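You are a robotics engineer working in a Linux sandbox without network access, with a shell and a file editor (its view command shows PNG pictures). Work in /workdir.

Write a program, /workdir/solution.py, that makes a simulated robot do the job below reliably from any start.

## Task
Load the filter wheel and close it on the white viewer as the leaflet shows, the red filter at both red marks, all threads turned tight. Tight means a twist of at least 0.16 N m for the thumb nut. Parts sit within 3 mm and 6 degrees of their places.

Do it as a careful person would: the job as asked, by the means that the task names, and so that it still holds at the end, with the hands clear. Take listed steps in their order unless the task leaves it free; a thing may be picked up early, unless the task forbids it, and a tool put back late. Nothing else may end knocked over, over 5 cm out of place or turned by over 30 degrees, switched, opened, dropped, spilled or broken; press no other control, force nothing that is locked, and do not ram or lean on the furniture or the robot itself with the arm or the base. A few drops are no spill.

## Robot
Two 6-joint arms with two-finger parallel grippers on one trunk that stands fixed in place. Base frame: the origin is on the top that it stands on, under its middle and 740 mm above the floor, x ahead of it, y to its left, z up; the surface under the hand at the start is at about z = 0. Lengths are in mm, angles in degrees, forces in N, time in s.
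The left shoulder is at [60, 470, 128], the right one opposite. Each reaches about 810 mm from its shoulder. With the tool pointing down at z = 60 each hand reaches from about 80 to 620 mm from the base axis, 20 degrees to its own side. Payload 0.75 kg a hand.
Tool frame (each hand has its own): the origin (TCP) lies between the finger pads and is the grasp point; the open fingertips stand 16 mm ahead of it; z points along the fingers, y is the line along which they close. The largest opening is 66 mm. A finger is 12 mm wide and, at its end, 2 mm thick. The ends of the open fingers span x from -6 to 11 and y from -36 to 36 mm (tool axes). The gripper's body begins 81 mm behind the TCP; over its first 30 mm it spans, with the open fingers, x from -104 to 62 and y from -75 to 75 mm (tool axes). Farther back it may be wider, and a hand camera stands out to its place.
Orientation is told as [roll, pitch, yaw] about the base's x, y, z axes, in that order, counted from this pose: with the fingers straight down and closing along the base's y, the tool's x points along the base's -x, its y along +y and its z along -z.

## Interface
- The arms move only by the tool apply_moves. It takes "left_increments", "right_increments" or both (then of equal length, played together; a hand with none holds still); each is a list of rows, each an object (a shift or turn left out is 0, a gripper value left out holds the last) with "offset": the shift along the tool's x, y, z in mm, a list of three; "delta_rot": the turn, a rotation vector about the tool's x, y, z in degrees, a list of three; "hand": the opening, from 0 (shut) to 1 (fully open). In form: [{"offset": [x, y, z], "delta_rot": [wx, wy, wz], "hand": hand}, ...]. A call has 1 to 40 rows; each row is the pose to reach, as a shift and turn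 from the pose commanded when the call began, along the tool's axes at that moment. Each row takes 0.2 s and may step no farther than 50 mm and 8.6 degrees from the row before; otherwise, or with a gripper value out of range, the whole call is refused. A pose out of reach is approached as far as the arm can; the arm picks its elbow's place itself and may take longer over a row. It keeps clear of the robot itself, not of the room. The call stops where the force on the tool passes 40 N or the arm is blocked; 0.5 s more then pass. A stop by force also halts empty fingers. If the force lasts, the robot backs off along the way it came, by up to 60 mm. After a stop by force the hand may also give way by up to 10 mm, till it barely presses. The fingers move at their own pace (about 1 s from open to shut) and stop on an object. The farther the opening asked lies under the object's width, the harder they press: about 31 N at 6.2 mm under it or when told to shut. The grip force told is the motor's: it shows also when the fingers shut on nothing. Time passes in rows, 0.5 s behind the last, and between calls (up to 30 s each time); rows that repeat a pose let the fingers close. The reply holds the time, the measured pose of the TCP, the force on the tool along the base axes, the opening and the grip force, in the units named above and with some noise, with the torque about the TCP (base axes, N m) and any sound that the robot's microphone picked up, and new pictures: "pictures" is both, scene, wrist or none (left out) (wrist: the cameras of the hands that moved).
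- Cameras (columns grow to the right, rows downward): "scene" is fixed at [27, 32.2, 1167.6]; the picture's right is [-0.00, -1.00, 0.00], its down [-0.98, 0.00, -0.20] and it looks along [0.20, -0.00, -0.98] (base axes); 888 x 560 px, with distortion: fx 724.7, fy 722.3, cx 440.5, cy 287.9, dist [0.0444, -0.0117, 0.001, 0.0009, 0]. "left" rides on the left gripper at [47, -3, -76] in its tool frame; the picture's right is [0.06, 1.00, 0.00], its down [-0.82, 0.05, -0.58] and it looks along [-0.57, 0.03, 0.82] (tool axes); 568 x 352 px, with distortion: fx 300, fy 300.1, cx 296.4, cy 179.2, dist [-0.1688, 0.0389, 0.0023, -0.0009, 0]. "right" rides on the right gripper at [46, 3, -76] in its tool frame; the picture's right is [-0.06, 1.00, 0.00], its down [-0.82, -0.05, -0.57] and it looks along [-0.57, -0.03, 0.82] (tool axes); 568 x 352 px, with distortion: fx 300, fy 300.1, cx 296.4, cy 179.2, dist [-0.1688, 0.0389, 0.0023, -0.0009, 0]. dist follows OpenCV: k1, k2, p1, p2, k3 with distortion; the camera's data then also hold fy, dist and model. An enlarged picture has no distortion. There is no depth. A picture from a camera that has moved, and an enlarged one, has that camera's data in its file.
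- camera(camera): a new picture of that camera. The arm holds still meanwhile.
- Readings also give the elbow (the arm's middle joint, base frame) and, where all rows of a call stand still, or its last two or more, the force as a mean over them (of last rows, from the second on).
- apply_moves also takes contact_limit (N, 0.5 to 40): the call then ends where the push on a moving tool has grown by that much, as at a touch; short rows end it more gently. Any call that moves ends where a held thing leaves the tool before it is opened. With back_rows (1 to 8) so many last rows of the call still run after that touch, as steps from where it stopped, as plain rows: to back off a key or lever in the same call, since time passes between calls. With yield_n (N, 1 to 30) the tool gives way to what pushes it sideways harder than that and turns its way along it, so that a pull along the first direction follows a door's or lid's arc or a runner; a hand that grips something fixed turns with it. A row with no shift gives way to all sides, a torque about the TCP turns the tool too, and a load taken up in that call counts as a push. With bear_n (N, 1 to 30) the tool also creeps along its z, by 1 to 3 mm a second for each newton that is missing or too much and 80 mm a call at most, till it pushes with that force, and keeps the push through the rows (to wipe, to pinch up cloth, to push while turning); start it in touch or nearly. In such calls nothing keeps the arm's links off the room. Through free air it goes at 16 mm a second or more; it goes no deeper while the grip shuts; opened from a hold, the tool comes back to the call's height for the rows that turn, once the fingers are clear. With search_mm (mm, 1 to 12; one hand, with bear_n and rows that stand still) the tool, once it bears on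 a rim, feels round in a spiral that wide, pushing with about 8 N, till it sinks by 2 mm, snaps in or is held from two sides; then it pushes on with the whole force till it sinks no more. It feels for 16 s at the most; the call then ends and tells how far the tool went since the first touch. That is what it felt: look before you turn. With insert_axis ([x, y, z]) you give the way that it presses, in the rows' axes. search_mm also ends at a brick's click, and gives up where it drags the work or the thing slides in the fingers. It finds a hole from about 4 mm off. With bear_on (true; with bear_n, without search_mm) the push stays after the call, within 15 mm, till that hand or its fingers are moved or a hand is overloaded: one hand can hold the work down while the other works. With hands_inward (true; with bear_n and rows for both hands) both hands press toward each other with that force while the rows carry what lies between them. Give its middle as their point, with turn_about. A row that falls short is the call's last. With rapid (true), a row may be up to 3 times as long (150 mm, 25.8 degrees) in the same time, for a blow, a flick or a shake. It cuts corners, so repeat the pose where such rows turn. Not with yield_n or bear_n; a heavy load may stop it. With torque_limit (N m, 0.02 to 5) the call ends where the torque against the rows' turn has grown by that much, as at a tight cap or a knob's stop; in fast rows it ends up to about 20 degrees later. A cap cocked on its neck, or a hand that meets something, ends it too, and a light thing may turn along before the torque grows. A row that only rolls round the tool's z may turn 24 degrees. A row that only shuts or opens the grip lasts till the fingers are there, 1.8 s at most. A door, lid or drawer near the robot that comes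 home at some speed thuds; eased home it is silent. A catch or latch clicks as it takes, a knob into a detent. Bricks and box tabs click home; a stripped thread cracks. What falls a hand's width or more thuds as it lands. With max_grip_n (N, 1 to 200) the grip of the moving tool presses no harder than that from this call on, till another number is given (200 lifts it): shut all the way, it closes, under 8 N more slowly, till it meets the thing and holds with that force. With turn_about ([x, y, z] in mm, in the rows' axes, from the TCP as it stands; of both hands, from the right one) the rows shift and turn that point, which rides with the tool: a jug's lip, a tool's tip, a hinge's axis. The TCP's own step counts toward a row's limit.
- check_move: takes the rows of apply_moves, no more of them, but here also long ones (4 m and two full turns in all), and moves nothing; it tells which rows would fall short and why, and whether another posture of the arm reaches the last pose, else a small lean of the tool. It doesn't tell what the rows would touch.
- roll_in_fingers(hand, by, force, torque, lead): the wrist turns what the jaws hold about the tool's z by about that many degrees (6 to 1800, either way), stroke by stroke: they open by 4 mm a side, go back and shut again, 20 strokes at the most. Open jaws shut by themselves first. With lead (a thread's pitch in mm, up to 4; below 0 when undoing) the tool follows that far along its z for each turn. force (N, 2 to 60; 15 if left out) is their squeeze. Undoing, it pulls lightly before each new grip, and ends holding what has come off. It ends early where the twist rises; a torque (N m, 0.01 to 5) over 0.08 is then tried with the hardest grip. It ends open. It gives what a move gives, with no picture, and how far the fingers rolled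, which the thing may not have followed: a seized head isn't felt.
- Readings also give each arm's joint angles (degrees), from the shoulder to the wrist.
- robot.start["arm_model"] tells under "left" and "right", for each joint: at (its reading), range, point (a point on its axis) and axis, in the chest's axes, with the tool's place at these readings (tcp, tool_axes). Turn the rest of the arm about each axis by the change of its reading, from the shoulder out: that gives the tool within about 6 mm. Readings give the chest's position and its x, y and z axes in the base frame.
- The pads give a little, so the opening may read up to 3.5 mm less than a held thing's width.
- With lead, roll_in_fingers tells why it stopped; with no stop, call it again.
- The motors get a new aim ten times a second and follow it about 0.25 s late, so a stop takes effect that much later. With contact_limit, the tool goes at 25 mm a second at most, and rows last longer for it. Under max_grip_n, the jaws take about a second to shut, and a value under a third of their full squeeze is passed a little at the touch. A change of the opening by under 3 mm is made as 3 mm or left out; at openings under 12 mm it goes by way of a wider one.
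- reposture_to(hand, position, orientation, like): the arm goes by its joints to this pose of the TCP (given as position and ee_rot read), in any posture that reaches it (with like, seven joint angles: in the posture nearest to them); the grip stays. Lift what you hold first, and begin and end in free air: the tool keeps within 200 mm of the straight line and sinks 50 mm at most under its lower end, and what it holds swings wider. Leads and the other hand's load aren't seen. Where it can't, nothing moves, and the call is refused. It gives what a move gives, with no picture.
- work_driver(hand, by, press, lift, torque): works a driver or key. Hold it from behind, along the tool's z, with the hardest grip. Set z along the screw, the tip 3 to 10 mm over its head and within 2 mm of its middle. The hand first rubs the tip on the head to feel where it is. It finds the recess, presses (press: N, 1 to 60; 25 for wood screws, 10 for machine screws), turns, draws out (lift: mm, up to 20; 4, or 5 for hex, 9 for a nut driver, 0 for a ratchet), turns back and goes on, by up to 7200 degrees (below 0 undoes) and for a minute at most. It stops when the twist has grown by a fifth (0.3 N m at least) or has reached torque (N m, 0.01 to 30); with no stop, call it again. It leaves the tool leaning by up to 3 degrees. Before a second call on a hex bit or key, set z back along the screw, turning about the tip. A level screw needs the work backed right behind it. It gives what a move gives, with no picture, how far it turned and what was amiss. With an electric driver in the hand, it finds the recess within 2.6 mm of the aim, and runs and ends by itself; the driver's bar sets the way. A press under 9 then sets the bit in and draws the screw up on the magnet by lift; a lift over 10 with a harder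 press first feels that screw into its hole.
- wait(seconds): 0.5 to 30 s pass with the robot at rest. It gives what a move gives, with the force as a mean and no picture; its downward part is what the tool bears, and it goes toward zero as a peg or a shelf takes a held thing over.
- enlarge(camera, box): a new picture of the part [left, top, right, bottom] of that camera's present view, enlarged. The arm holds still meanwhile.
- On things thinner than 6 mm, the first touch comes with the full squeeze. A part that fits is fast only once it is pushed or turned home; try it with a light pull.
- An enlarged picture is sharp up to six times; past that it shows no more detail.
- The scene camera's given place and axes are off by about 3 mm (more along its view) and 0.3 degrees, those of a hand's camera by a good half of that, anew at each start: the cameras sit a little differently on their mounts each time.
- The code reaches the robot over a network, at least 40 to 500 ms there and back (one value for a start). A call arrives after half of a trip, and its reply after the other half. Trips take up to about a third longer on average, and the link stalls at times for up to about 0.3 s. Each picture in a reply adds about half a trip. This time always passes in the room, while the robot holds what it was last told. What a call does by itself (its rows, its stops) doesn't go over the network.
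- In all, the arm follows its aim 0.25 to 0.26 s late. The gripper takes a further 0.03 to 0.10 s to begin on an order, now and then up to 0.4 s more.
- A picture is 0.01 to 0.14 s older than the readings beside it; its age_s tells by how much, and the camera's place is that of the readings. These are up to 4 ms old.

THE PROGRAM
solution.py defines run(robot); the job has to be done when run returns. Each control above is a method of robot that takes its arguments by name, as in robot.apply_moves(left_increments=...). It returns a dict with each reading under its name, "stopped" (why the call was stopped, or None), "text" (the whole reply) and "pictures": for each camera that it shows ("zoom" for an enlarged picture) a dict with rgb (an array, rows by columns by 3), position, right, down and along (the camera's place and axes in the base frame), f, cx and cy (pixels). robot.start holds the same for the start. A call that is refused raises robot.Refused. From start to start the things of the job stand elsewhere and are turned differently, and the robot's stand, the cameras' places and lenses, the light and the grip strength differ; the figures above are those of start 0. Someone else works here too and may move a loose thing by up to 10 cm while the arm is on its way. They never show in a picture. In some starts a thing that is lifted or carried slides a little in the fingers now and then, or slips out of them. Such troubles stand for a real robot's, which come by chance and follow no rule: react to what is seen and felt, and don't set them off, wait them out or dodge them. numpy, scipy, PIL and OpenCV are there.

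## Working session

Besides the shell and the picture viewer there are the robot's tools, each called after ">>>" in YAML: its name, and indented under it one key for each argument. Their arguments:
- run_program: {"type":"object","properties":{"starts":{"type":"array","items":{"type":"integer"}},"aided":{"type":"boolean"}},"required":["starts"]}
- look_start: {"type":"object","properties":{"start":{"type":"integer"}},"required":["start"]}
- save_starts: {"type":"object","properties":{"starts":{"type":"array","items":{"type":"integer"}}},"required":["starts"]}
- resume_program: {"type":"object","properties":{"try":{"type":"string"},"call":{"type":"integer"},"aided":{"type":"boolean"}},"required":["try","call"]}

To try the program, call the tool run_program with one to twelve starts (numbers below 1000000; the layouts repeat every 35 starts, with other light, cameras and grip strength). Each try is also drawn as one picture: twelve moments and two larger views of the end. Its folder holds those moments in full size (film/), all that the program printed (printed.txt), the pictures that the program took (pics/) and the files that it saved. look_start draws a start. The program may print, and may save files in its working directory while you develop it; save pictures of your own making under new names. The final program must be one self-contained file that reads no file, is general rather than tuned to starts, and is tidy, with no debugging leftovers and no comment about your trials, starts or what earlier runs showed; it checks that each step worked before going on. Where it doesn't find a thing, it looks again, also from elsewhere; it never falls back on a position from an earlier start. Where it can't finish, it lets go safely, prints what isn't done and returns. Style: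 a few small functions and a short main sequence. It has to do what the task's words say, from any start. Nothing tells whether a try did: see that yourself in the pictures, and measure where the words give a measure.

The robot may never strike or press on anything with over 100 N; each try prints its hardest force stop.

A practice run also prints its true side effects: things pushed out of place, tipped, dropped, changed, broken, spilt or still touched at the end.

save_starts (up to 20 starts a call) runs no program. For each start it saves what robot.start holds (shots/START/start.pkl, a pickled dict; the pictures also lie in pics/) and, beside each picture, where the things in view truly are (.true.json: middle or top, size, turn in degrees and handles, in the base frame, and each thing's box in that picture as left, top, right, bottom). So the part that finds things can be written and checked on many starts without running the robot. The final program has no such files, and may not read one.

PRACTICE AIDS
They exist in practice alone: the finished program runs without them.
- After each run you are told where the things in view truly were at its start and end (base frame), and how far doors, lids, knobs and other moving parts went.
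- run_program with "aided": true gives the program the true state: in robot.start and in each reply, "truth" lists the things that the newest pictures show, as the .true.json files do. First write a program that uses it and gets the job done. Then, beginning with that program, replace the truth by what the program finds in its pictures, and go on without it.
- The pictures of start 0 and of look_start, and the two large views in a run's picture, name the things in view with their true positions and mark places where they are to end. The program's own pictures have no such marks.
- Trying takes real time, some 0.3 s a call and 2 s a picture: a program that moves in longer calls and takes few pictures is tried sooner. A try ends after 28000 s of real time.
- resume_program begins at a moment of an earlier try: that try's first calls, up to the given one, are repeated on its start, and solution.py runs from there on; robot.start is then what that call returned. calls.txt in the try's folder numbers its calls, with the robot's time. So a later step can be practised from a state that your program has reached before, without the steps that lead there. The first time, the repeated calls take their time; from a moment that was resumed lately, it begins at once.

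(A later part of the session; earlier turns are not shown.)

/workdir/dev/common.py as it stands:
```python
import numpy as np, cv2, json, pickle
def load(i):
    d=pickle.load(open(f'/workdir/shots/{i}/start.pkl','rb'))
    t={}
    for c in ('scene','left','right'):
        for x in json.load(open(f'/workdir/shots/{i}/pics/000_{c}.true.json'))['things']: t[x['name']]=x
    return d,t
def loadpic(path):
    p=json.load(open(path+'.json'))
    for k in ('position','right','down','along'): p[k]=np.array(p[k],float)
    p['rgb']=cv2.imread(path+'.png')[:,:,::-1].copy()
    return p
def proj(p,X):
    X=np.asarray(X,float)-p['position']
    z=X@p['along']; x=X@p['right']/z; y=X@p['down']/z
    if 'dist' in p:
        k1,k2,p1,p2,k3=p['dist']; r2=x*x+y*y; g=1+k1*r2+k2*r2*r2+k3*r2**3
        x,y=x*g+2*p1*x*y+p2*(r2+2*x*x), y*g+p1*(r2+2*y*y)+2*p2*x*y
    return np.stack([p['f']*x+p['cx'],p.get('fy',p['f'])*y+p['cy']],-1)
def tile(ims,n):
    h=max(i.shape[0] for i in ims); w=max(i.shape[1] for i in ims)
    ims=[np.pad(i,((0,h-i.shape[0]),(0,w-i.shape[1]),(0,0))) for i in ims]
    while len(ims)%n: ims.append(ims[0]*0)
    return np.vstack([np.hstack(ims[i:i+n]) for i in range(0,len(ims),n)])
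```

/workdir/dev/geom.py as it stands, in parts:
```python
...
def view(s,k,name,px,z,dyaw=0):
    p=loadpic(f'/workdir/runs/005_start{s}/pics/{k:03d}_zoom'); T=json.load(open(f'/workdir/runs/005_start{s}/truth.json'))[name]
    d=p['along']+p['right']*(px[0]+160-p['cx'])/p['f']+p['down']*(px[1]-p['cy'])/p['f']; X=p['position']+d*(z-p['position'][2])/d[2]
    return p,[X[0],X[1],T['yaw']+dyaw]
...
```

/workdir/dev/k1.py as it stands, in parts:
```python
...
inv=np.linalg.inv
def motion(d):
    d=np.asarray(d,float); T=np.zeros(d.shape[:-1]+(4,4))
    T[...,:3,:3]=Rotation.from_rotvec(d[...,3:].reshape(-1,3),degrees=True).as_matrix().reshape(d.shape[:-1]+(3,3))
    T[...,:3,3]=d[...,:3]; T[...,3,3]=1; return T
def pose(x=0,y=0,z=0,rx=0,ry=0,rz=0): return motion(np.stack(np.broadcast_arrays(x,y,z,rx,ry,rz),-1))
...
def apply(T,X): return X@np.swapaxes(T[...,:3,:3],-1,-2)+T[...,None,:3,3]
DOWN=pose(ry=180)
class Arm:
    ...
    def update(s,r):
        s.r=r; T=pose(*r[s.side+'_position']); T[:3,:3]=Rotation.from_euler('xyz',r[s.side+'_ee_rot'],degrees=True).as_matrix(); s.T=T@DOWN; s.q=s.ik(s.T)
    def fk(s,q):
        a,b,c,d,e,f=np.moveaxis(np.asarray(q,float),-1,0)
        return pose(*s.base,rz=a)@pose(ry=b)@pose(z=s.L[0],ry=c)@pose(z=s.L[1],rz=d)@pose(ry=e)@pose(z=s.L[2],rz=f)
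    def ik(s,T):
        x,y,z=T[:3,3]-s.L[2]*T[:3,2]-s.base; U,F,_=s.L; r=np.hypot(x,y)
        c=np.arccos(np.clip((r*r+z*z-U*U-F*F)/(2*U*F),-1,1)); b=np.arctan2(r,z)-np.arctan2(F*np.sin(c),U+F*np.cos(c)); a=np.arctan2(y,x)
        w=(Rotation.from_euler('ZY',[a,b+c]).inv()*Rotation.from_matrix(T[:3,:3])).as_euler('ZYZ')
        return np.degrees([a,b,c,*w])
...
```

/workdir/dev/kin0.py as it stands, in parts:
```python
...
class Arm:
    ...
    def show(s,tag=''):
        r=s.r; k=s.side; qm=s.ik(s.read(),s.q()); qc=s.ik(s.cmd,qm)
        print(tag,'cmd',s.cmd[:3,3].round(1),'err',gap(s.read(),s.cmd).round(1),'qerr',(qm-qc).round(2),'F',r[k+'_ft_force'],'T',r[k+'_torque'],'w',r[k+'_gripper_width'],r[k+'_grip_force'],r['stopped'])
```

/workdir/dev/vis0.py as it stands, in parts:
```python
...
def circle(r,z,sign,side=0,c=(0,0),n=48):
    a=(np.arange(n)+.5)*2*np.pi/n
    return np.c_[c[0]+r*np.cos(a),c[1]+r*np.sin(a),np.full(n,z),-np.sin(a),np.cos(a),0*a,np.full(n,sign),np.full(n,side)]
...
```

```bash
cd /workdir; cat > dev/an6.py <<'E'
import sys; sys.path.insert(0,'dev')
from common import *
from k1 import *
from scipy.optimize import least_squares
np.set_printoptions(precision=2,suppress=True,linewidth=170)
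ST=[0,1,3,4,8,9,10,14,19,21,29,32]
for s in ST:
    L=pickle.load(open(f'runs/009_start{s}/log.pkl','rb')); T=L['truth']
    for side,name in (('left','filter wheel'),('right','wheel cover')):
        a=Arm(L['start'],side); a.update(L['survey'][-1][0]); T0=a.T; seq=[]
        rs=[r for sd,n,r in L['cal'] if sd==side]
        for nm,z,lst in (('filter viewer',40,((90,150,0,15),(60,100,0,25),(110,120,60,0),(110,140,-70,0))),(name,0,((60,150,0,0),(40,100,70,0),(40,100,-70,0),(50,90,0,25)))):
            c=np.array(T[nm]['centre'][:2])-a.base[:2]; b=np.degrees(np.arctan2(c[1],c[0]))
            for back,h,tw,tilt in lst:
                G=pose(*T[nm]['centre'][:2],z+h,rz=b+tw)@pose(-back)@pose(ry=-tilt)@DOWN
                if a.ik(G)[2]<15: continue
                seq.append((G,rs.pop(0)))
        if any('out of reach' in r['text'] for G,r in seq): print(s,side,'short'); continue
        rel=np.eye(4); R=[];Q=[];S=[]
        for G,r in seq:
            q0=a.q; rel=rel@inv(a.fk(a.q))@G; a.update(r); R.append(rel);Q.append(a.q);S.append(np.tanh((a.q-q0)/2))
        Q=np.array(Q);S=np.array(S); q=np.radians(Q); l2=300*np.sin(q[:,1]+q[:,2]); l1=306*np.sin(q[:,1])+l2
        def res(p):
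            lag=np.array([a.ik(T0@motion(p[:6])@x) for x in R])-Q-S*p[6:12]
            lag[:,1]-=p[12]*l1/500; lag[:,2]-=p[13]*l2/300; return np.r_[lag.ravel(),p[:6]*.01]
        o=least_squares(res,np.zeros(14)); print(s,side[0],'u',o.x[:6].round(1),'band',o.x[6:12],'sag',o.x[12:],'rms',o.fun[:-6].reshape(-1,6).std(0))
E
python3 dev/an6.py
```

```text
0 l u [-1.2 -2.2 -2.7 -0.  -0.6  0.4] band [-0.04  0.34  0.7  -0.33  0.51  0.25] sag [-0.01 -1.04] rms [0.24 0.18 0.26 0.08 0.31 0.46]
0 r u [ 2.2  0.7 -4.7 -0.1 -0.9 -0.2] band [0.09 0.75 0.49 0.14 0.53 0.13] sag [-1.24 -0.69] rms [0.21 0.27 0.29 0.14 0.26 0.2 ]
1 l u [-1.3  0.5 -3.8 -0.4 -0.4  0.3] band [ 0.16  0.62  0.63 -0.41  0.24  0.28] sag [-0.45 -0.85] rms [0.07 0.13 0.18 0.14 0.17 0.29]
1 r u [ 1.5  0.7 -5.2  0.3 -0.2 -0.1] band [0.1  0.46 0.57 0.15 0.39 0.25] sag [-0.63 -0.52] rms [0.13 0.08 0.14 0.23 0.16 0.19]
3 l u [-2.4 -0.5 -4.5 -0.2 -0.7  0.5] band [ 0.2   0.45  0.44 -0.38  0.21  0.27] sag [-0.2  -1.04] rms [0.14 0.13 0.25 0.18 0.17 0.22]
3 r u [ 12.7  -9.  -10.9  -0.1  -2.3  -1. ] band [0.28 1.48 0.49 0.85 0.07 0.61] sag [-5.13  0.67] rms [0.3  0.69 0.81 0.38 0.44 0.88]
4 l u [ 0.9 -0.2 -4.4 -0.3 -0.4  0.4] band [0.2  0.58 0.58 0.08 0.37 0.23] sag [-0.83 -0.47] rms [0.16 0.2  0.14 0.09 0.3  0.26]
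4 right short
8 l u [ 2.8  0.5 -6.3 -0.1 -0.6  0.4] band [0.13 0.63 0.4  0.87 0.54 0.43] sag [-1.25 -0.13] rms [0.19 0.29 0.24 0.14 0.32 0.17]
8 r u [ 0.6  0.3 -1.4  0.3 -0.2 -0.2] band [ 0.19  0.61  0.56 -0.14  0.39  0.28] sag [-0.73 -0.47] rms [0.18 0.1  0.22 0.12 0.24 0.34]
9 left short
9 right short
10 l u [-0.7 -2.8 -2.4 -0.1 -0.9  0.3] band [ 0.03  0.41  0.41 -0.15  0.42  0.12] sag [-0.29 -0.98] rms [0.15 0.16 0.14 0.14 0.18 0.22]
10 r u [ 1.3  1.4 -3.8  0.   0.  -0.2] band [ 0.09  0.7   0.54 -0.19  0.43  0.15] sag [-0.66 -0.55] rms [0.14 0.15 0.25 0.1  0.35 0.15]
14 l u [-2.5  0.8 -6.  -0.2 -0.7  0.2] band [0.1  0.54 0.77 0.43 0.52 0.33] sag [-0.36 -1.  ] rms [0.13 0.07 0.11 0.14 0.07 0.09]
14 r u [ 4.6 -1.2 -4.7  0.2 -0.3  0. ] band [0.16 0.71 0.47 0.18 0.42 0.42] sag [-1.31 -0.26] rms [0.12 0.14 0.11 0.09 0.18 0.16]
19 l u [ 0.3  0.3 -5.6 -0.2 -1.2  0.1] band [ 0.08  0.48  0.66 -0.09  0.43  0.28] sag [-0.72 -0.77] rms [0.11 0.1  0.13 0.13 0.28 0.14]
19 right short
21 l u [ 1.6  0.3 -6.2 -0.2 -0.6  0.1] band [ 0.26  0.81  0.63 -0.2   0.25  0.28] sag [-0.91 -0.74] rms [0.12 0.15 0.23 0.1  0.13 0.34]
21 r u [-0.1 -1.  -2.3  0.1 -0.4  0. ] band [0.07 0.36 0.6  0.31 0.4  0.26] sag [-0.66 -0.55] rms [0.12 0.31 0.3  0.09 0.37 0.2 ]
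29 l u [-0.9 -0.  -2.9 -0.1 -0.9  0. ] band [ 0.01 -0.01  0.62  0.21  0.48  0.14] sag [ 0.14 -0.79] rms [0.17 0.18 0.17 0.1  0.16 0.18]
29 r u [ 3.2 -0.5 -4.2 -0.1 -0.6 -0.2] band [ 0.09  0.71  0.58 -0.3   0.23  0.39] sag [-1.45 -0.34] rms [0.24 0.27 0.12 0.12 0.22 0.27]
32 l u [ 1.1 -1.1 -7.3 -0.1 -0.4  0.4] band [ 0.18  0.75  0.61 -0.02  0.37  0.36] sag [-0.91 -0.3 ] rms [0.12 0.25 0.33 0.12 0.34 0.14]
32 r u [ 2.9  0.6 -1.2  0.3 -0.5  0. ] band [0.23 0.48 0.43 0.14 0.26 0.3 ] sag [-1.09 -0.31] rms [0.2  0.27 0.07 0.15 0.26 0.31]
```

```bash
cd /workdir; cat > dev/v2.py <<'E'
import sys; sys.path.insert(0,'dev')
from common import *
ST=[0,1,3,4,8,9,10,14,19,21,29,32]
names=[c+' filter' for c in 'red orange yellow green blue purple'.split()]+['thumb nut','wheel cover','filter viewer']
ims=[]
for n in names:
  for s in ST:
    L=pickle.load(open(f'runs/009_start{s}/log.pkl','rb')); T=L['truth']
    best=None
    for p in L['survey'][0][1]:
        if n not in T: continue
        u=proj(p,T[n]['centre']); H,W=p['rgb'].shape[:2]; m=min(u[0],u[1],W-u[0],H-u[1])
        if best is None or m>best[0]: best=(m,p,u)
    if best is None: ims.append(np.zeros((100,100,3),np.uint8)); continue
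    m,p,u=best; sc=p['f']/np.linalg.norm(T[n]['centre']-p['position']); R=(40 if 'filter' in n[-6:] or 'nut' in n else 110 if 'cover' in n else 150)*sc
    ims.append(cv2.resize(cv2.getRectSubPix(p['rgb'],(int(2*R),int(2*R)),tuple(u)),(100,100),interpolation=cv2.INTER_CUBIC))
cv2.imwrite('tmp/a.png',tile(ims,12)[:,:,::-1])
E
python3 dev/v2.py
```

```text
(no output)
```

View /workdir/tmp/a.png

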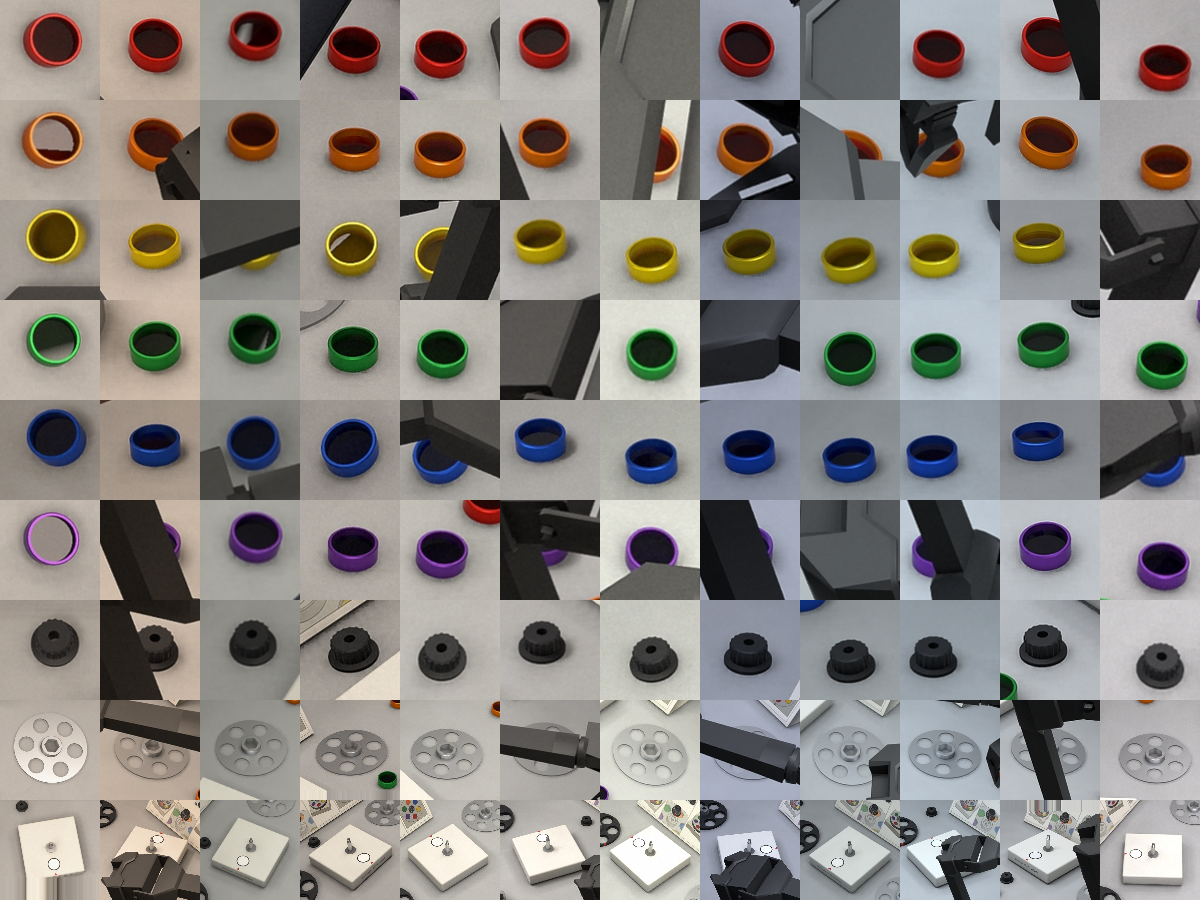

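```bash
cd /workdir; cat > dev/v3.py <<'E'
import sys; sys.path.insert(0,'dev')
from common import *
from k1 import *
ST=[0,1,3,4,8,9,10,14,19,21,29,32]
ims=[];sc=[]
for s in ST:
    L=pickle.load(open(f'runs/009_start{s}/log.pkl','rb')); t=L['truth']['leaflet']
    if s==0: print(t)
    p=L['survey'][0][0]['pictures']['scene']; im=p['rgb'].copy()
    T=pose(*t['centre'][:2],rz=t['yaw']+90)
    P=apply(T,np.array([[-96.5,210,0],[-96.5,-210,0],[38.5,-210,265],[38.5,210,265.]]))
    for u in proj(p,P): cv2.circle(im,tuple(int(x) for x in u),6,(255,0,0),1)
    sc.append(cv2.resize(im,(420,265),interpolation=cv2.INTER_AREA))
cv2.imwrite('tmp/a.png',tile(sc,4)[:,:,::-1])
E
python3 dev/v3.py
```

```text
{'name': 'leaflet', 'centre': [614.0, 50.0, 133.0], 'size': [420.0, 193.0, 265.0], 'yaw': -90.0, 'tilt': 0, 'foot_top_z': [0.0, 265.0]}
```

View /workdir/tmp/a.png

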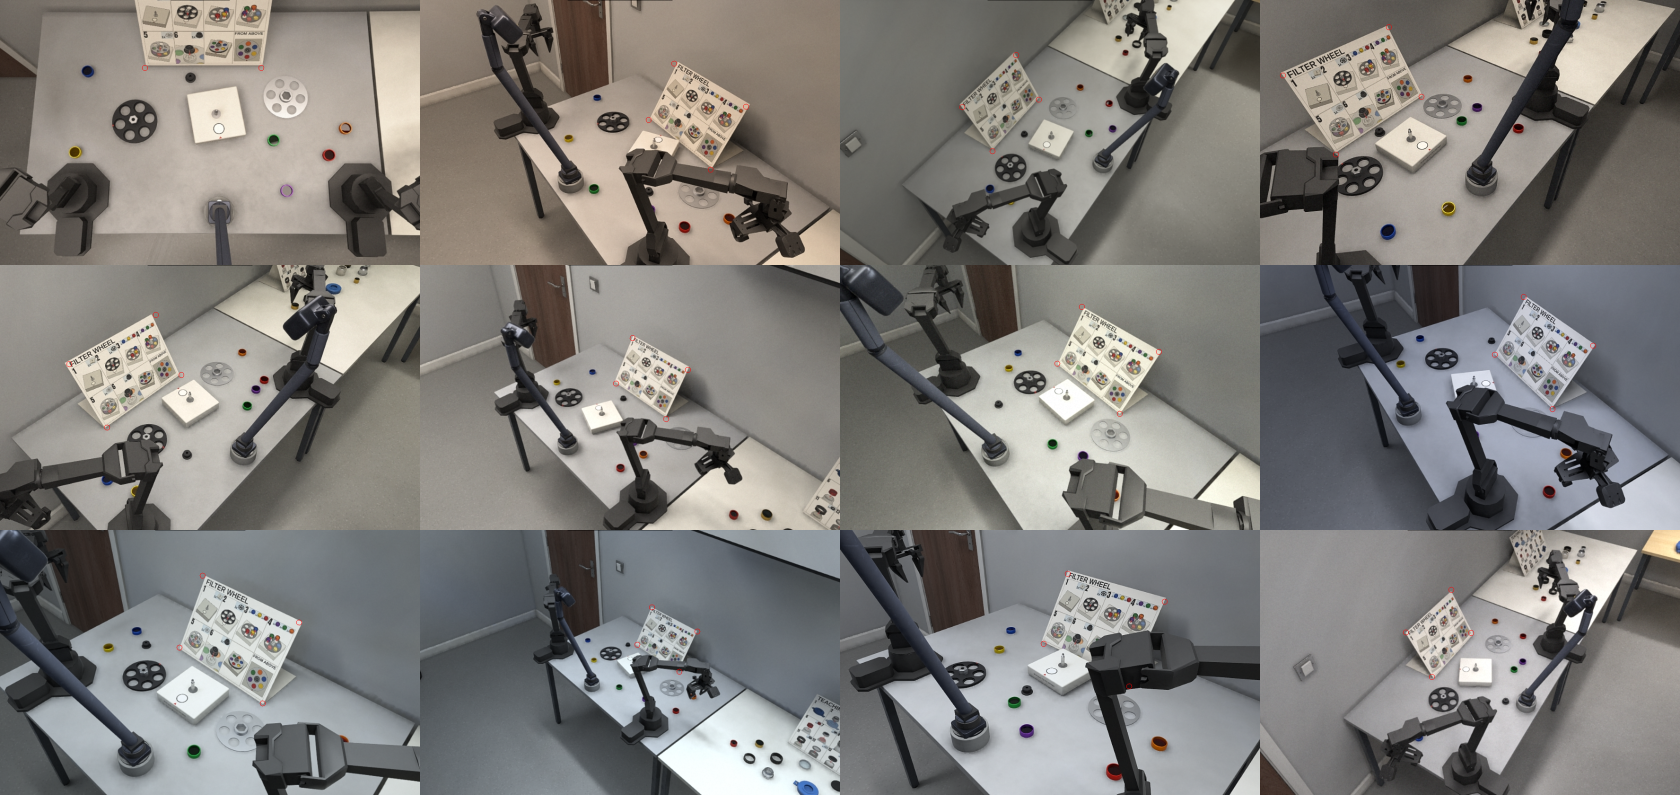

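```bash
mkdir -p /workdir/src; cd /workdir; cat > src/a_geom.py <<'E'
"""Load the filter wheel on the white viewer and close it, as the leaflet shows.

Models of the parts are fitted to the edges in the pictures. A Kalman filter
keeps the parts' poses together with the errors of the arms and cameras, and
the arms are steered by it. Lengths are in mm, angles in degrees.
"""
from dataclasses import dataclass
from typing import Callable

import cv2
import numpy as np
from numpy.linalg import inv, norm
from scipy.ndimage import gaussian_filter1d
from scipy.spatial.transform import Rotation


class Trouble(Exception):
    """A step did not work."""


# ------------------------------------------------------------- rigid motions

def motion(d):
    """4 x 4 poses from shifts and rotation vectors, given as (..., 6)."""
    d = np.array(d, float)
    T = np.zeros(d.shape[:-1] + (4, 4))
    turns = Rotation.from_rotvec(d[..., 3:].reshape(-1, 3), degrees=True)
    T[..., :3, :3] = turns.as_matrix().reshape(d.shape[:-1] + (3, 3))
    T[..., :3, 3] = d[..., :3]
    T[..., 3, 3] = 1
    return T


def pose(x=0, y=0, z=0, rx=0, ry=0, rz=0):
    return motion(np.stack(np.broadcast_arrays(x, y, z, rx, ry, rz), -1))


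def twist(T):
    """The inverse of motion()."""
    turns = Rotation.from_matrix(T[..., :3, :3].reshape(-1, 3, 3)).as_rotvec(degrees=True)
    return np.concatenate([T[..., :3, 3], turns.reshape(T.shape[:-2] + (3,))], -1)


def rotate(T, X):
    return X @ np.swapaxes(T[..., :3, :3], -1, -2)


def apply(T, X):
    return rotate(T, X) + T[..., None, :3, 3]


def radial(X):
    return np.hypot(X[..., 0], X[..., 1])


def heading(T):
    return np.degrees(np.arctan2(T[..., 1, 0], T[..., 0, 0]))


def wrap(angle, period=360):
    return (angle + period / 2) % period - period / 2


DOWN = pose(ry=180)
E
cat > src/b_shapes.py <<'E'


# ----------------------------------------------------------------- the parts
# An edge sample is: point, tangent, contrast (1: brighter outside, -1: darker
# outside, 0: either) and the side from which it shows (NEAR, FAR or 0: any).

NEAR, FAR = 1, -1
SIX = pose(rz=np.arange(6) * 60)[:, :2, 0]
HUES = dict(red=0, orange=25, yellow=51, green=130, blue=222, purple=277)


def circle(r, z, sign, side=0, at=(0, 0), n=48):
    a = (np.arange(n) + .5) * 2 * np.pi / n
    c, s = np.cos(a), np.sin(a)
    return np.stack(np.broadcast_arrays(at[0] + r * c, at[1] + r * s, z, -s, c, 0, sign, side), 1)


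def polygon(corners, z, sign, side=0, n=5):
    P = np.c_[corners, np.broadcast_to(z, len(corners))]
    return np.array([[*a + (b - a) * t, *(b - a) / norm(b - a), sign, side]
                     for a, b in zip(P, np.roll(P, -1, 0)) for t in np.linspace(.15, .85, n)])


def square(half, z, sign, side):
    return polygon(half * np.array([[1, 1], [-1, 1], [-1, -1], [1, -1]]), z, sign, side, 20)


def hexagon(across, z, sign, side=0):
    return polygon(SIX * across / 3 ** .5, z, sign, side)


def holes(r, z, sign, side=0):
    return np.vstack([circle(r, z, sign, side, 52 * c, 24) for c in SIX])


def sixfold(X):
    """Distance from the nearest hole's axis, and across the hub's flats from its middle."""
    a, r = wrap(np.arctan2(X[..., 1], X[..., 0]), np.pi / 3), radial(X)
    return np.hypot(r * np.cos(a) - 52, r * np.sin(a)), r * np.cos(abs(a) - np.pi / 6)


def viewer_solid(X):
    box = abs(X[..., :2]).max(-1) < np.minimum(87.5, 125 - X[..., 2])
    post = radial(X) < np.select([X[..., 2] < 42, X[..., 2] < 75], [16, 6], 3)
    return box & (X[..., 2] < 40) | post


def wheel_solid(X):
    (hole, hub), z = sixfold(X), X[..., 2]
    return (z < 9) & (radial(X) < 78) & (hole > np.where(z < 3, 17, 20.3)) | (hub < np.minimum(14, 42.5 - z))


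def cover_solid(X):
    hole, hub = sixfold(X)
    return (radial(X) < np.where(X[..., 2] < 3, 78, 21.5)) & (hole > 17) & (hub > 14.4)


def filter_solid(X):
    return (radial(X) < 19.6) & ((radial(X) > 17.8) | (X[..., 2] < 5))


def nut_solid(X):
    return radial(X) < np.where(X[..., 2] < 3, 19, np.minimum(14.8, 31 - X[..., 2]))


def leaflet_solid(X):
    return (abs(X[..., 1]) < 210) & (X[..., 0] > .51 * X[..., 2] + 2)


@dataclass
class Shape:
    key: np.ndarray      # edges that are found without knowing how the part is turned
    more: np.ndarray     # its other edges
    solid: Callable
    top: float
    radius: float
    period: float = 0    # turn after which it looks the same; 0 if the turn needn't be sought
    faint: float = .1    # least contrast of an edge
    pivot: float = 0     # x of the key's middle
    hue: float = None


VIEWER = Shape(
    np.vstack([circle(19, 40.9, 1, at=(52, 0), n=24), circle(16.6, 40.9, -1, at=(52, 0), n=24)]),
    np.vstack([square(87.4, 38.6, -1, FAR), square(88, 1.5, 0, NEAR), circle(16, 42.6, 0, FAR),
               circle(16, 40.5, 1, NEAR), polygon([[79.2, 0], [86.2, -5.2], [86.2, 5.2]], 40.9, 1, n=3)]),
    viewer_solid, 88, 124, period=360, faint=.03, pivot=52)
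WHEEL = Shape(
    np.vstack([circle(78, 9, 1, FAR, n=72), circle(78, 0, 1, NEAR, n=72)]),
    np.vstack([holes(17, 0, -1, FAR), holes(17, 3, -1, NEAR), hexagon(25, 30, -1, FAR), circle(6.2, 30, 1, n=12)]),
    wheel_solid, 30, 78, period=60, faint=.05)
COVER = Shape(
    np.vstack([circle(78, 3, 0, FAR, n=72), circle(78, 0, 0, NEAR, n=72), circle(22, 3, 1, NEAR, n=24)]),
    np.vstack([holes(17, 0, 0, FAR), holes(17, 3, 0, NEAR), hexagon(28.7, 16, 0), circle(21.5, 15.6, 0, FAR, n=24)]),
    cover_solid, 16, 78, period=60, faint=.015)
NUT = Shape(
    np.vstack([circle(19, 0, 1, NEAR), circle(14.7, 17, 1, FAR)]),
    np.vstack([circle(19, 3, 1, FAR), circle(4.3, 18, 1, n=12)]),
    nut_solid, 18, 19, faint=.08)
LEAFLET = Shape(
    polygon([[0, 210], [0, -210], [135, -210], [135, 210]], [0, 0, 265, 265], -1, n=12),
    np.empty((0, 8)), leaflet_solid, 265, 300, faint=.03)
FILTERS = {colour: Shape(np.vstack([circle(20, 14.5, -1, FAR), circle(20, .5, -1, NEAR)]), circle(17.5, 15, 1),
                         filter_solid, 15, 20, hue=hue) for colour, hue in HUES.items()}
E
cat > src/c_belief.py <<'E'


# ------------------------------------------------------------ what is known

class Belief:
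    """Kalman filter whose state is made of blocks of six errors each."""

    def __init__(self):
        self.x, self.P = np.zeros(0), np.zeros((0, 0))

    def block(self, sigma):
        self.x, self.P = np.pad(self.x, (0, 6)), np.pad(self.P, (0, 6))
        block = slice(len(self.x) - 6, len(self.x))
        self.fade(block, 0, sigma)
        return block

    def fade(self, block, keep, sigma):
        """Keep a share of a block's errors and add fresh uncertainty."""
        self.x[block] *= keep
        self.P[block] *= keep
        self.P[:, block] *= keep
        self.P[block, block] += np.diag(np.square(sigma))

    def predict(self, frame):
        """The pose that frame(state) gives, its Jacobian and its covariance."""
        T = frame(self.x + np.eye(len(self.x) + 1, len(self.x), -1) * 1e-3)
        J = twist(inv(T[0]) @ T[1:]).T * 1e3
        return T[0], J, J @ self.P @ J.T + 1e-6 * np.eye(6)

    def update(self, frame, fitted, weight):
        """Take in a pose that was fitted to edges with the given information matrix."""
        T, J, C = self.predict(frame)
        loose = C + FIT_NOISE
        goal = T @ motion(C @ inv(loose) @ twist(inv(T) @ fitted))
        for _ in range(3):
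            self.x = self.x + self.P @ J.T @ inv(C) @ twist(inv(frame(self.x)) @ goal)
        P = self.P - self.P @ J.T @ weight @ inv(np.eye(6) + loose @ weight) @ J @ self.P
        self.P = (P + P.T) / 2


FIT_NOISE = np.diag(np.square([.15, .15, .25, .25, .25, .15]))
ANYWHERE = (40, 40, .3, .1, .1, 10)


class Thing:
    """A part: on the table, in a hand or on another part."""

    def __init__(self, belief, name, shape):
        self.belief, self.name, self.shape = belief, name, shape
        self.edges = np.vstack([shape.key, shape.more])
        self.errors = belief.block(ANYWHERE)
        self.parent = self.place = None

    def put(self, parent, place, sigma):
        self.parent, self.place = parent, place
        self.belief.fade(self.errors, 0, sigma)

    def local(self, x=None):
        return self.place @ motion((self.belief.x if x is None else x)[..., self.errors])

    def frame(self, x=None):
        return self.parent.frame(x) @ self.local(x) if self.parent else self.local(x)
E
cat > src/d_arm.py <<'E'


# ------------------------------------------------------------------ the arms

MOUNTS = dict(left=motion([46.56, -2.64, -76.56, -28.09, -26.47, 83.64]),
              right=motion([46.36, 2.73, -76.72, -26.87, -28.53, 90.23]))
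LOWEST = np.array([-165, -85, 20, -150, -95, -168])
HIGHEST = np.array([165, 76, 158, 150, 120, 168])
FRICTION = np.array([.1, .6, .52, .15, .25, .2])    # how far a joint trails its command
SAG = np.array([0, -.75, -.6, 0, 0, 0])
DRIFT = np.array([.8, .8, .8, .2, .2, .2])          # what the joints' errors don't explain


class Arm:
    def __init__(self, belief, start, side):
        self.belief, self.side = belief, side
        model = start["arm_model"][side]
        points = np.array(model["point"] + [model["tcp"]])
        self.base = points[1] + start["chest position"]
        self.links = norm(points[3::2] - points[1:-1:2], axis=1)
        self.offsets = belief.block([1.5] * 6)
        self.flex = belief.block([.01, .7, .7, .5, .5, .01])
        self.drift = belief.block(DRIFT)
        self.mount = belief.block([1.2, 1.2, 1.2, .2, .2, .2])
        self.slack, self.opening, self.q = np.zeros(6), 66, None
        self.read(start)

    def read(self, reply):
        T = pose(*reply[self.side + "_position"])
        T[:3, :3] = Rotation.from_euler("xyz", reply[self.side + "_ee_rot"], degrees=True).as_matrix()
        q = self.joints(T @ DOWN)
        if self.q is not None:
            keep = np.exp(-norm((q - self.q) / [150, 100, 100, 150, 150, 400]))
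            self.belief.fade(self.drift, keep, DRIFT * np.sqrt(1 - keep ** 2))
        self.q, self.width = q, reply[self.side + "_gripper_width"]

    def forward(self, q):
        a, b, c, d, e, f = np.moveaxis(q, -1, 0)
        upper, fore, hand = self.links
        return (pose(*self.base, rz=a) @ pose(ry=b) @ pose(z=upper, ry=c) @ pose(z=fore, rz=d)
                @ pose(ry=e) @ pose(z=hand, rz=f))

    def joints(self, T):
        """Inverse of forward(); where T is out of reach the elbow comes out straight."""
        upper, fore, hand = self.links
        wrist = T[..., :3, 3] - hand * T[..., :3, 2] - self.base
        c = np.arccos(np.clip(((wrist ** 2).sum(-1) - upper ** 2 - fore ** 2) / (2 * upper * fore), -1, 1))
        b = np.arctan2(radial(wrist), wrist[..., 2]) - np.arctan2(fore * np.sin(c), upper + fore * np.cos(c))
        a, b, c = np.degrees([np.arctan2(wrist[..., 1], wrist[..., 0]), b, c])
        R = pose(ry=-b - c) @ pose(rz=-a) @ T
        d, e, f = np.degrees([np.arctan2(R[..., 1, 2], R[..., 0, 2]), np.arccos(R[..., 2, 2].clip(-1, 1)),
                              np.arctan2(R[..., 2, 1], -R[..., 2, 0])])
        return np.stack([a, b, c, d, e, f], -1)

    @staticmethod
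    def load(q):
        """Gravity's torque on each joint, as a share of about its largest."""
        _, b, c, d, e, _ = np.moveaxis(np.radians(q), -1, 0)
        fore = np.sin(b + c)
        pitch = fore * np.cos(e) * np.cos(d) + np.cos(b + c) * np.sin(e)
        return np.stack([0 * b, .6 * (np.sin(b) + fore), fore, -fore * np.sin(e) * np.sin(d), pitch, 0 * b], -1)

    def frame(self, x=None, q=None):
        """Where the tool truly is at the joint readings q."""
        x, q = self.belief.x if x is None else x, self.q if q is None else q
        return self.forward(q + x[..., self.offsets] + x[..., self.flex] * self.load(q)) @ motion(x[..., self.drift])

    def camera(self, x):
        return self.frame(x) @ MOUNTS[self.side] @ motion(x[..., self.mount])

    def fingers(self, width):
        """Corners of the two fingers in the tool frame."""
        one = np.array([[x * (6 + .25 * s) + 1, width / 2 + y * (2 + .42 * s), 16 - s]
                        for s in (0, 70) for x in (-1, 1) for y in (0, 1)])
        return one, one * [1, -1, 1]
E
cat > src/e_view.py <<'E'


# -------------------------------------------------------------------- seeing

class View:
    """A picture freed of distortion; camera(state) gives the pose it was taken from."""

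    def __init__(self, picture, camera, arm=None):
        self.camera, self.maps = camera, {}
        lens = np.array([[picture["f"], 0, picture["cx"]], [0, picture.get("fy", picture["f"]), picture["cy"]], [0, 0, 1]])
        margin = 40
        self.focal, self.centre = lens.diagonal()[:2], lens[:2, 2] + margin
        rgb = picture["rgb"].astype(np.float32)
        self.size = np.array(rgb.shape[1::-1]) + 2 * margin
        grid = cv2.initUndistortRectifyMap(lens, np.array(picture.get("dist", [0.] * 5)), None,
                                           lens + np.outer([margin, margin, 0], [0, 0, 1]), tuple(self.size), cv2.CV_32FC1)
        self.rgb = cv2.remap(rgb, *grid, cv2.INTER_CUBIC, borderMode=cv2.BORDER_REPLICATE).clip(0, 255)
        free = cv2.remap(np.ones(rgb.shape[:2], np.uint8), *grid, cv2.INTER_NEAREST)
        free[[0, -1]] = free[:, [0, -1]] = 0
        for finger in arm.fingers(arm.width) if arm else ():
            corners = self.project(apply(inv(camera(arm.belief.x)) @ arm.frame(), finger))
            cv2.fillConvexPoly(free, cv2.convexHull(corners.astype(np.int32)), 0)
        self.free = cv2.erode(free, np.ones((7, 7))) > 0
        lit = self.rgb[self.free & (self.rgb.min(2) > 60) & (np.ptp(self.rgb, axis=2) < 50)]
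        white = np.median(lit / lit.mean(1)[:, None], 0) if len(lit) else np.ones(3, np.float32)
        self.hsv = cv2.cvtColor(cv2.GaussianBlur(self.rgb / white, (0, 0), .6), cv2.COLOR_RGB2HSV)

    def project(self, X):
        return X[..., :2] / np.maximum(X[..., 2:], 1) * self.focal + self.centre

    def at(self, image, u):
        u = np.clip(u + .5, 0, self.size - 1).astype(int)
        return image[u[..., 1], u[..., 0]]

    def channel(self, shape):
        """The image in which a shape's edges show (brightness, or its colour's strength), and its slopes."""
        if (shape.hue, shape.faint) not in self.maps:
            if shape.hue is None:
                image = cv2.GaussianBlur(self.rgb.mean(2), (0, 0), .6)
            else:
                hue, saturation, value = cv2.split(self.hsv)
                image = saturation * value * np.exp(-(wrap(hue - shape.hue) / (30 if shape.hue > 90 else 14)) ** 4)
            smooth = cv2.GaussianBlur(np.log(image + 25), (0, 0), 1.1)
            slope = np.stack(np.gradient(smooth)[::-1], -1)
            self.maps[shape.hue, shape.faint] = image, slope * (self.free / (radial(slope) + shape.faint / 2))[..., None]
        return self.maps[shape.hue, shape.faint]

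    def outline(self, T, edges):
        """Pixels of edge samples, their outward normals, and whether their side shows."""
        X, along = apply(T, edges[:, :3]), rotate(T, edges[:, 3:6])
        along = along[..., :2] * X[..., 2:] - X[..., :2] * along[..., 2:]
        normal = along[..., ::-1] * [-1, 1] / (radial(along)[..., None] + 1e-9)
        outward = rotate(T, np.cross(edges[:, 3:6], [0, 0, 1]))
        return self.project(X), normal, (outward * X).sum(-1) * edges[:, 7] <= 0

    def visible(self, T, edges, solids):
        """The edge samples that are in the picture and behind none of the (pose, shape) solids."""
        u, _, shows = self.outline(T, edges)
        edges = edges[shows & self.at(self.free, u)]
        for place, shape in solids:
            X, eye = apply(inv(place) @ T, edges[:, :3]), inv(place)[:3, 3]
            rise = np.linspace(.4, shape.top - .4, min(shape.top, 50)) - X[:, 2:]
            rays = X[:, None] + (rise / (eye[2] - X[:, 2:]))[..., None] * (eye - X)[:, None]
            edges = edges[~((rise > .7) & shape.solid(rays)).any(1)]
        return edges

    def score(self, shape, edges, poses):
        """How well the picture's slopes follow the edges at each of the poses."""
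        scores = []
        for some in np.array_split(poses, len(poses) // 1000 + 1):
            u, normal, shows = self.outline(some, edges)
            agree = (self.at(self.channel(shape)[1], u) * normal).sum(-1)
            agree = np.where(edges[:, 6], agree * edges[:, 6], abs(agree)).clip(0)
            scores.append((agree * agree * agree * shows).sum(-1) / (shows.sum(-1) + 1))
        return np.concatenate(scores)

    def trace(self, shape, edges, T, reach):
        """Points of the picture's edges within reach (pixels) of the samples, their normals, and which exist."""
        u, normal, _ = self.outline(T, edges)
        steps = np.arange(-reach - 2, reach + 2.1, .5)
        lines = u[:, None] + steps[:, None] * normal[:, None]
        level = np.mean([cv2.remap(self.channel(shape)[0], (lines + k * normal[:, None, ::-1] * [1, -1]).astype(np.float32),
                                   None, cv2.INTER_LINEAR) for k in (-1, 0, 1)], 0)
        slope = 2 * gaussian_filter1d(level, 1, order=1)
        slope = np.where(edges[:, 6:7], slope * edges[:, 6:7], abs(slope))
        peaks = (slope >= np.roll(slope, 1, 1)) & (slope > np.roll(slope, -1, 1)) & (abs(steps) <= reach)
        peaks &= slope > shape.faint * (level + 25) / 2
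        i, j = np.arange(len(u)), (peaks * slope * np.exp(-(steps / reach) ** 2)).argmax(1)
        a, b, c = slope[i, j - 1], slope[i, j], slope[i, j + 1]
        shift = steps[j] + .25 * (a - c) / np.minimum(a - 2 * b + c, -1e-6)
        return u + shift[:, None] * normal, normal, peaks[i, j]


@dataclass
class Fit:
    pose: np.ndarray
    weight: np.ndarray   # information matrix
    share: float         # of the visible edge samples, those that the picture bears out
    count: int
    surprise: float      # squared distance from the expected pose, in standard deviations


def home_in(view, shape, edges, start, spread):
    """The best scoring pose around start, from ever tighter clouds of trial poses."""
    random = np.random.default_rng(0)
    root = np.linalg.cholesky(spread)
    best = np.zeros((1, 6))
    for scale, count in ((1.4, 1500), (.4, 500), (.15, 300)):
        trials = np.vstack([best, np.resize(best, (count, 6)) + scale * random.normal(size=(count, 6))])
        scores = view.score(shape, edges, start @ motion(trials @ root.T)) - .003 * (trials ** 2).sum(1)
        best = trials[np.argsort(-scores)[:12]]
    return start @ motion(root @ best[0])


def fit(view, thing, others, expected, covariance, spread):
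    """Fit a thing's edges to the picture, near its expected pose in the camera's frame."""
    shape, prior = thing.shape, inv(covariance + FIT_NOISE)
    edges = view.visible(expected, thing.edges, others + [(expected, shape)])
    if len(edges) < 20:
        return None
    T = home_in(view, shape, edges[::len(edges) // 100 + 1], expected, spread + FIT_NOISE)
    for reach in (5, 3, 2, 1.5):
        if reach > 2:
            edges = view.visible(T, thing.edges, others + [(T, shape)])
        if len(edges) < 20:
            return None
        points, normal, found = view.trace(shape, edges, T, reach)
        for _ in range(3):
            near = T @ motion(np.eye(7, 6, -1) * .01)
            misses = ((view.project(apply(near, edges[:, :3])) - points) * normal).sum(-1)
            miss, J = misses[0], (misses[1:] - misses[0]) * 100
            trust = 2 * found / (1 + (miss * 3 / reach) ** 2) ** 2
            weight = (J * trust) @ J.T
            T = T @ motion(-inv(weight + prior) @ (J @ (trust * miss) + prior @ twist(inv(expected) @ T)))
    off, good = twist(inv(expected) @ T), found & (abs(miss) < 1)
    return Fit(T, weight, good.mean(), good.sum(), off @ prior @ off)
E
cat > src/f_world.py <<'E'


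TABLE = np.mgrid[-60:660:2.5, -660:660:2.5].reshape(2, -1)


class World:
    """The arms, the things and how pictures tell where they are."""

    def __init__(self, start):
        self.belief = belief = Belief()
        self.arms = [Arm(belief, start, side) for side in ("left", "right")]
        self.scene = belief.block([6, 6, 8, .3, .3, .3])
        shapes = dict(leaflet=LEAFLET, viewer=VIEWER, wheel=WHEEL, cover=COVER, **FILTERS, nut=NUT)
        self.things = {name: Thing(belief, name, shape) for name, shape in shapes.items()}

    def known(self, but=None):
        return [t for t in self.things.values() if t.place is not None and t is not but]

    def hand_view(self, arm, picture):
        return View(picture, arm.camera, arm)

    def scene_view(self, picture):
        axes = np.eye(4)
        axes[:3, :3] = Rotation.from_matrix(np.transpose([picture[k] for k in ("right", "down", "along")])).as_matrix()
        return View(picture, lambda x: pose(*picture["position"]) @ motion(x[..., self.scene]) @ axes)

    def match(self, view, thing, roughly=None):
        """Fit a thing where it is believed to be; roughly bounds how far from there it is sought."""
        T, _, C = self.belief.predict(lambda x: inv(view.camera(x)) @ thing.frame(x))
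        eye = inv(view.camera(self.belief.x))
        others = [(eye @ t.frame(), t.shape) for t in self.known(but=thing)]
        return fit(view, thing, others, T, C, C if roughly is None else inv(inv(C) + np.diag(1 / np.square(roughly))))

    def accept(self, view, thing, result):
        self.belief.update(lambda x: inv(view.camera(x)) @ thing.frame(x), result.pose, result.weight)

    def track(self, view, thing):
        """True if the thing is where it is believed to be, False if not, None if that place doesn't show."""
        result = self.match(view, thing)
        if result is None:
            return None
        if result.share < .55 or result.surprise > 40:
            return False
        self.accept(view, thing, result)
        return True

    def candidates(self, view, shape):
        """The likeliest poses of a shape anywhere on the table."""
        eye = inv(view.camera(self.belief.x))
        spots = np.c_[TABLE.T, np.full(TABLE.shape[1], shape.key[:, 2].mean())]
        X = apply(eye, spots)
        spots = spots[view.at(view.free, view.project(X)) & (X[:, 2] > 50)]
        poses = pose(spots[:, 0], spots[:, 1], rz=np.resize([0, 3, -3, 6, -6, 9, -9], len(spots))) @ pose(-shape.pivot)
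        scores = view.score(shape, shape.key[::len(shape.key) // 70 + 1], eye @ poses)
        for _ in range(4):
            if not len(scores) or scores.max() < .15:
                return
            best = poses[scores.argmax()]
            if shape.period:
                turned = best @ pose(shape.pivot, rz=np.arange(0, shape.period, 1.5)) @ pose(-shape.pivot)
                yield turned[view.score(shape, shape.more, eye @ turned).argmax()]
            else:
                yield best
            scores[radial(spots - spots[scores.argmax()]) < 15] = -1

    def seek(self, view, thing):
        """Look for a thing all over the table. True if it is found."""
        saved = thing.parent, thing.place, self.belief.x.copy(), self.belief.P.copy()
        results = []
        for place in self.candidates(view, thing.shape):
            thing.put(None, place, ANYWHERE)
            size = 2 + thing.shape.radius / 25
            result = self.match(view, thing, (size, size, 99, 99, 99, 4))
            if result and result.share > .7 and result.surprise < 25 and result.count > .3 * len(thing.edges):
                results.append((result.count, len(results), place, result))
        if not results:
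            thing.parent, thing.place, self.belief.x, self.belief.P = saved
            return False
        *_, thing.place, result = max(results)
        self.accept(view, thing, result)
        return True
E
cat > dev/lib.py <<'E'
import glob,pickle,time,json,sys
exec(''.join(open(f).read() for f in sorted(glob.glob('/workdir/src/[a-y]_*.py'))))
np.set_printoptions(precision=2,suppress=True,linewidth=170)
ST=[0,1,3,4,8,9,10,14,19,21,29,32]
NAMES=dict(leaflet='leaflet',viewer='filter viewer',wheel='filter wheel',cover='wheel cover',nut='thumb nut',**{c:c+' filter' for c in HUES})
def truepose(name,t):
    t=t[NAMES[name]]
    if name=='leaflet': return pose(*t['centre'][:2],rz=t['yaw']+90)@pose(-96.5)
    return pose(*t['centre'][:2],rz=t['yaw']-90)
def tile(ims,n):
    h=max(i.shape[0] for i in ims); w=max(i.shape[1] for i in ims)
    ims=[np.pad(i,((0,h-i.shape[0]),(0,w-i.shape[1]),(0,0))) for i in ims]
    while len(ims)%n: ims.append(ims[0]*0)
    return np.vstack([np.hstack(ims[i:i+n]) for i in range(0,len(ims),n)])
def draw(w,view,z=1,names=None,gain=1):
    im=cv2.resize((255*(view.rgb/255)**(1/gain)).astype(np.uint8),None,fx=z,fy=z,interpolation=cv2.INTER_CUBIC); eye=inv(view.camera(w.belief.x))
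    sol=[(eye@t.frame(),t.shape) for t in w.known()]
    cs,_=cv2.findContours(cv2.resize(view.free.astype(np.uint8),None,fx=z,fy=z,interpolation=0),cv2.RETR_LIST,cv2.CHAIN_APPROX_SIMPLE); cv2.drawContours(im,cs,-1,(0,120,255),1)
    for t in w.known():
        if names and t.name not in names: continue
        T=eye@t.frame(); E=view.visible(T,t.edges,sol)
        if not len(E): continue
        u=view.outline(T,E)[0]; p,n,f=view.trace(t.shape,E,T,1.5); g=f&(abs(((p-u)*n).sum(1))<1)
        for a,b in zip(u,g): cv2.circle(im,tuple((((a+.5)*z-.5)*16).astype(int)),16,(0,255,0) if b else (255,0,255),-1,shift=4)
    return im
def save(name,im): cv2.imwrite('/workdir/tmp/'+name+'.png',im[:,:,::-1])
E
cat > dev/t1.py <<'E'
exec(open('/workdir/dev/lib.py').read())
for s in map(int,sys.argv[1:]):
    L=pickle.load(open(f'runs/009_start{s}/log.pkl','rb')); w=World(L['start']); t0=time.time()
    r,z=L['survey'][0]
    for a in w.arms: a.read(r)
    vs=[w.scene_view(p) for p in [r['pictures']['scene']]+z]
    out=[]
    for n,t in w.things.items():
        for i,v in enumerate(vs):
            if (i==0)!=(n=='leaflet'): continue
            if w.seek(v,t):
                d=twist(inv(truepose(n,L['truth']))@t.frame()); out.append(f"{n}:{radial(d):.0f}"+(f"/{wrap(d[5],t.shape.period or 360):.0f}" if t.shape.radius>50 else '')); break
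        else: out.append(n.upper())
    print(s,' '.join(out),f'{time.time()-t0:.0f}s')
E
python3 dev/t1.py 0 1 3 4 8 9 10 14 19 21 29 32
```

```text
0 leaflet:14/-0 viewer:14/-0 wheel:13/-1 cover:10/-1 red:10 orange:10 yellow:13 green:11 blue:13 purple:11 nut:11 14s
1 leaflet:14/-1 viewer:14/0 wheel:5/0 cover:4/0 red:4 orange:4 yellow:6 green:5 blue:7 PURPLE nut:5 11s
3 leaflet:14/-0 viewer:4/-1 wheel:5/-0 cover:5/0 red:5 orange:6 YELLOW green:5 blue:4 purple:5 nut:5 12s
4 leaflet:2/1 viewer:6/-1 wheel:3/-1 cover:4/0 red:6 orange:7 yellow:1 green:5 blue:0 purple:5 nut:3 10s
8 leaflet:19/-0 viewer:9/0 WHEEL cover:6/0 red:6 orange:6 YELLOW green:4 BLUE purple:5 nut:5 16s
9 leaflet:20/-0 viewer:16/0 wheel:9/-0 COVER red:7 orange:8 yellow:11 GREEN blue:11 PURPLE nut:9 20s
10 leaflet:5/-1 viewer:8/-0 wheel:2/0 cover:3/0 RED ORANGE yellow:2 green:3 blue:2 purple:3 nut:2 15s
14 leaflet:11/-1 viewer:9/1 wheel:3/-1 COVER red:2 orange:3 yellow:4 GREEN blue:4 PURPLE nut:2 17s
19 leaflet:13/-1 viewer:13/0 wheel:8/0 cover:5/-0 RED ORANGE yellow:9 green:5 blue:9 PURPLE nut:8 17s
21 leaflet:4/0 VIEWER wheel:9/1 cover:8/-0 red:6 ORANGE yellow:10 green:9 blue:12 PURPLE nut:11 20s
29 LEAFLET viewer:8/0 WHEEL COVER red:4 orange:4 yellow:10 green:8 blue:12 purple:7 nut:8 15s
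32 leaflet:30/1 viewer:11/-1 wheel:5/-0 cover:9/-0 red:11 orange:10 YELLOW green:8 BLUE purple:9 nut:7 15s
```

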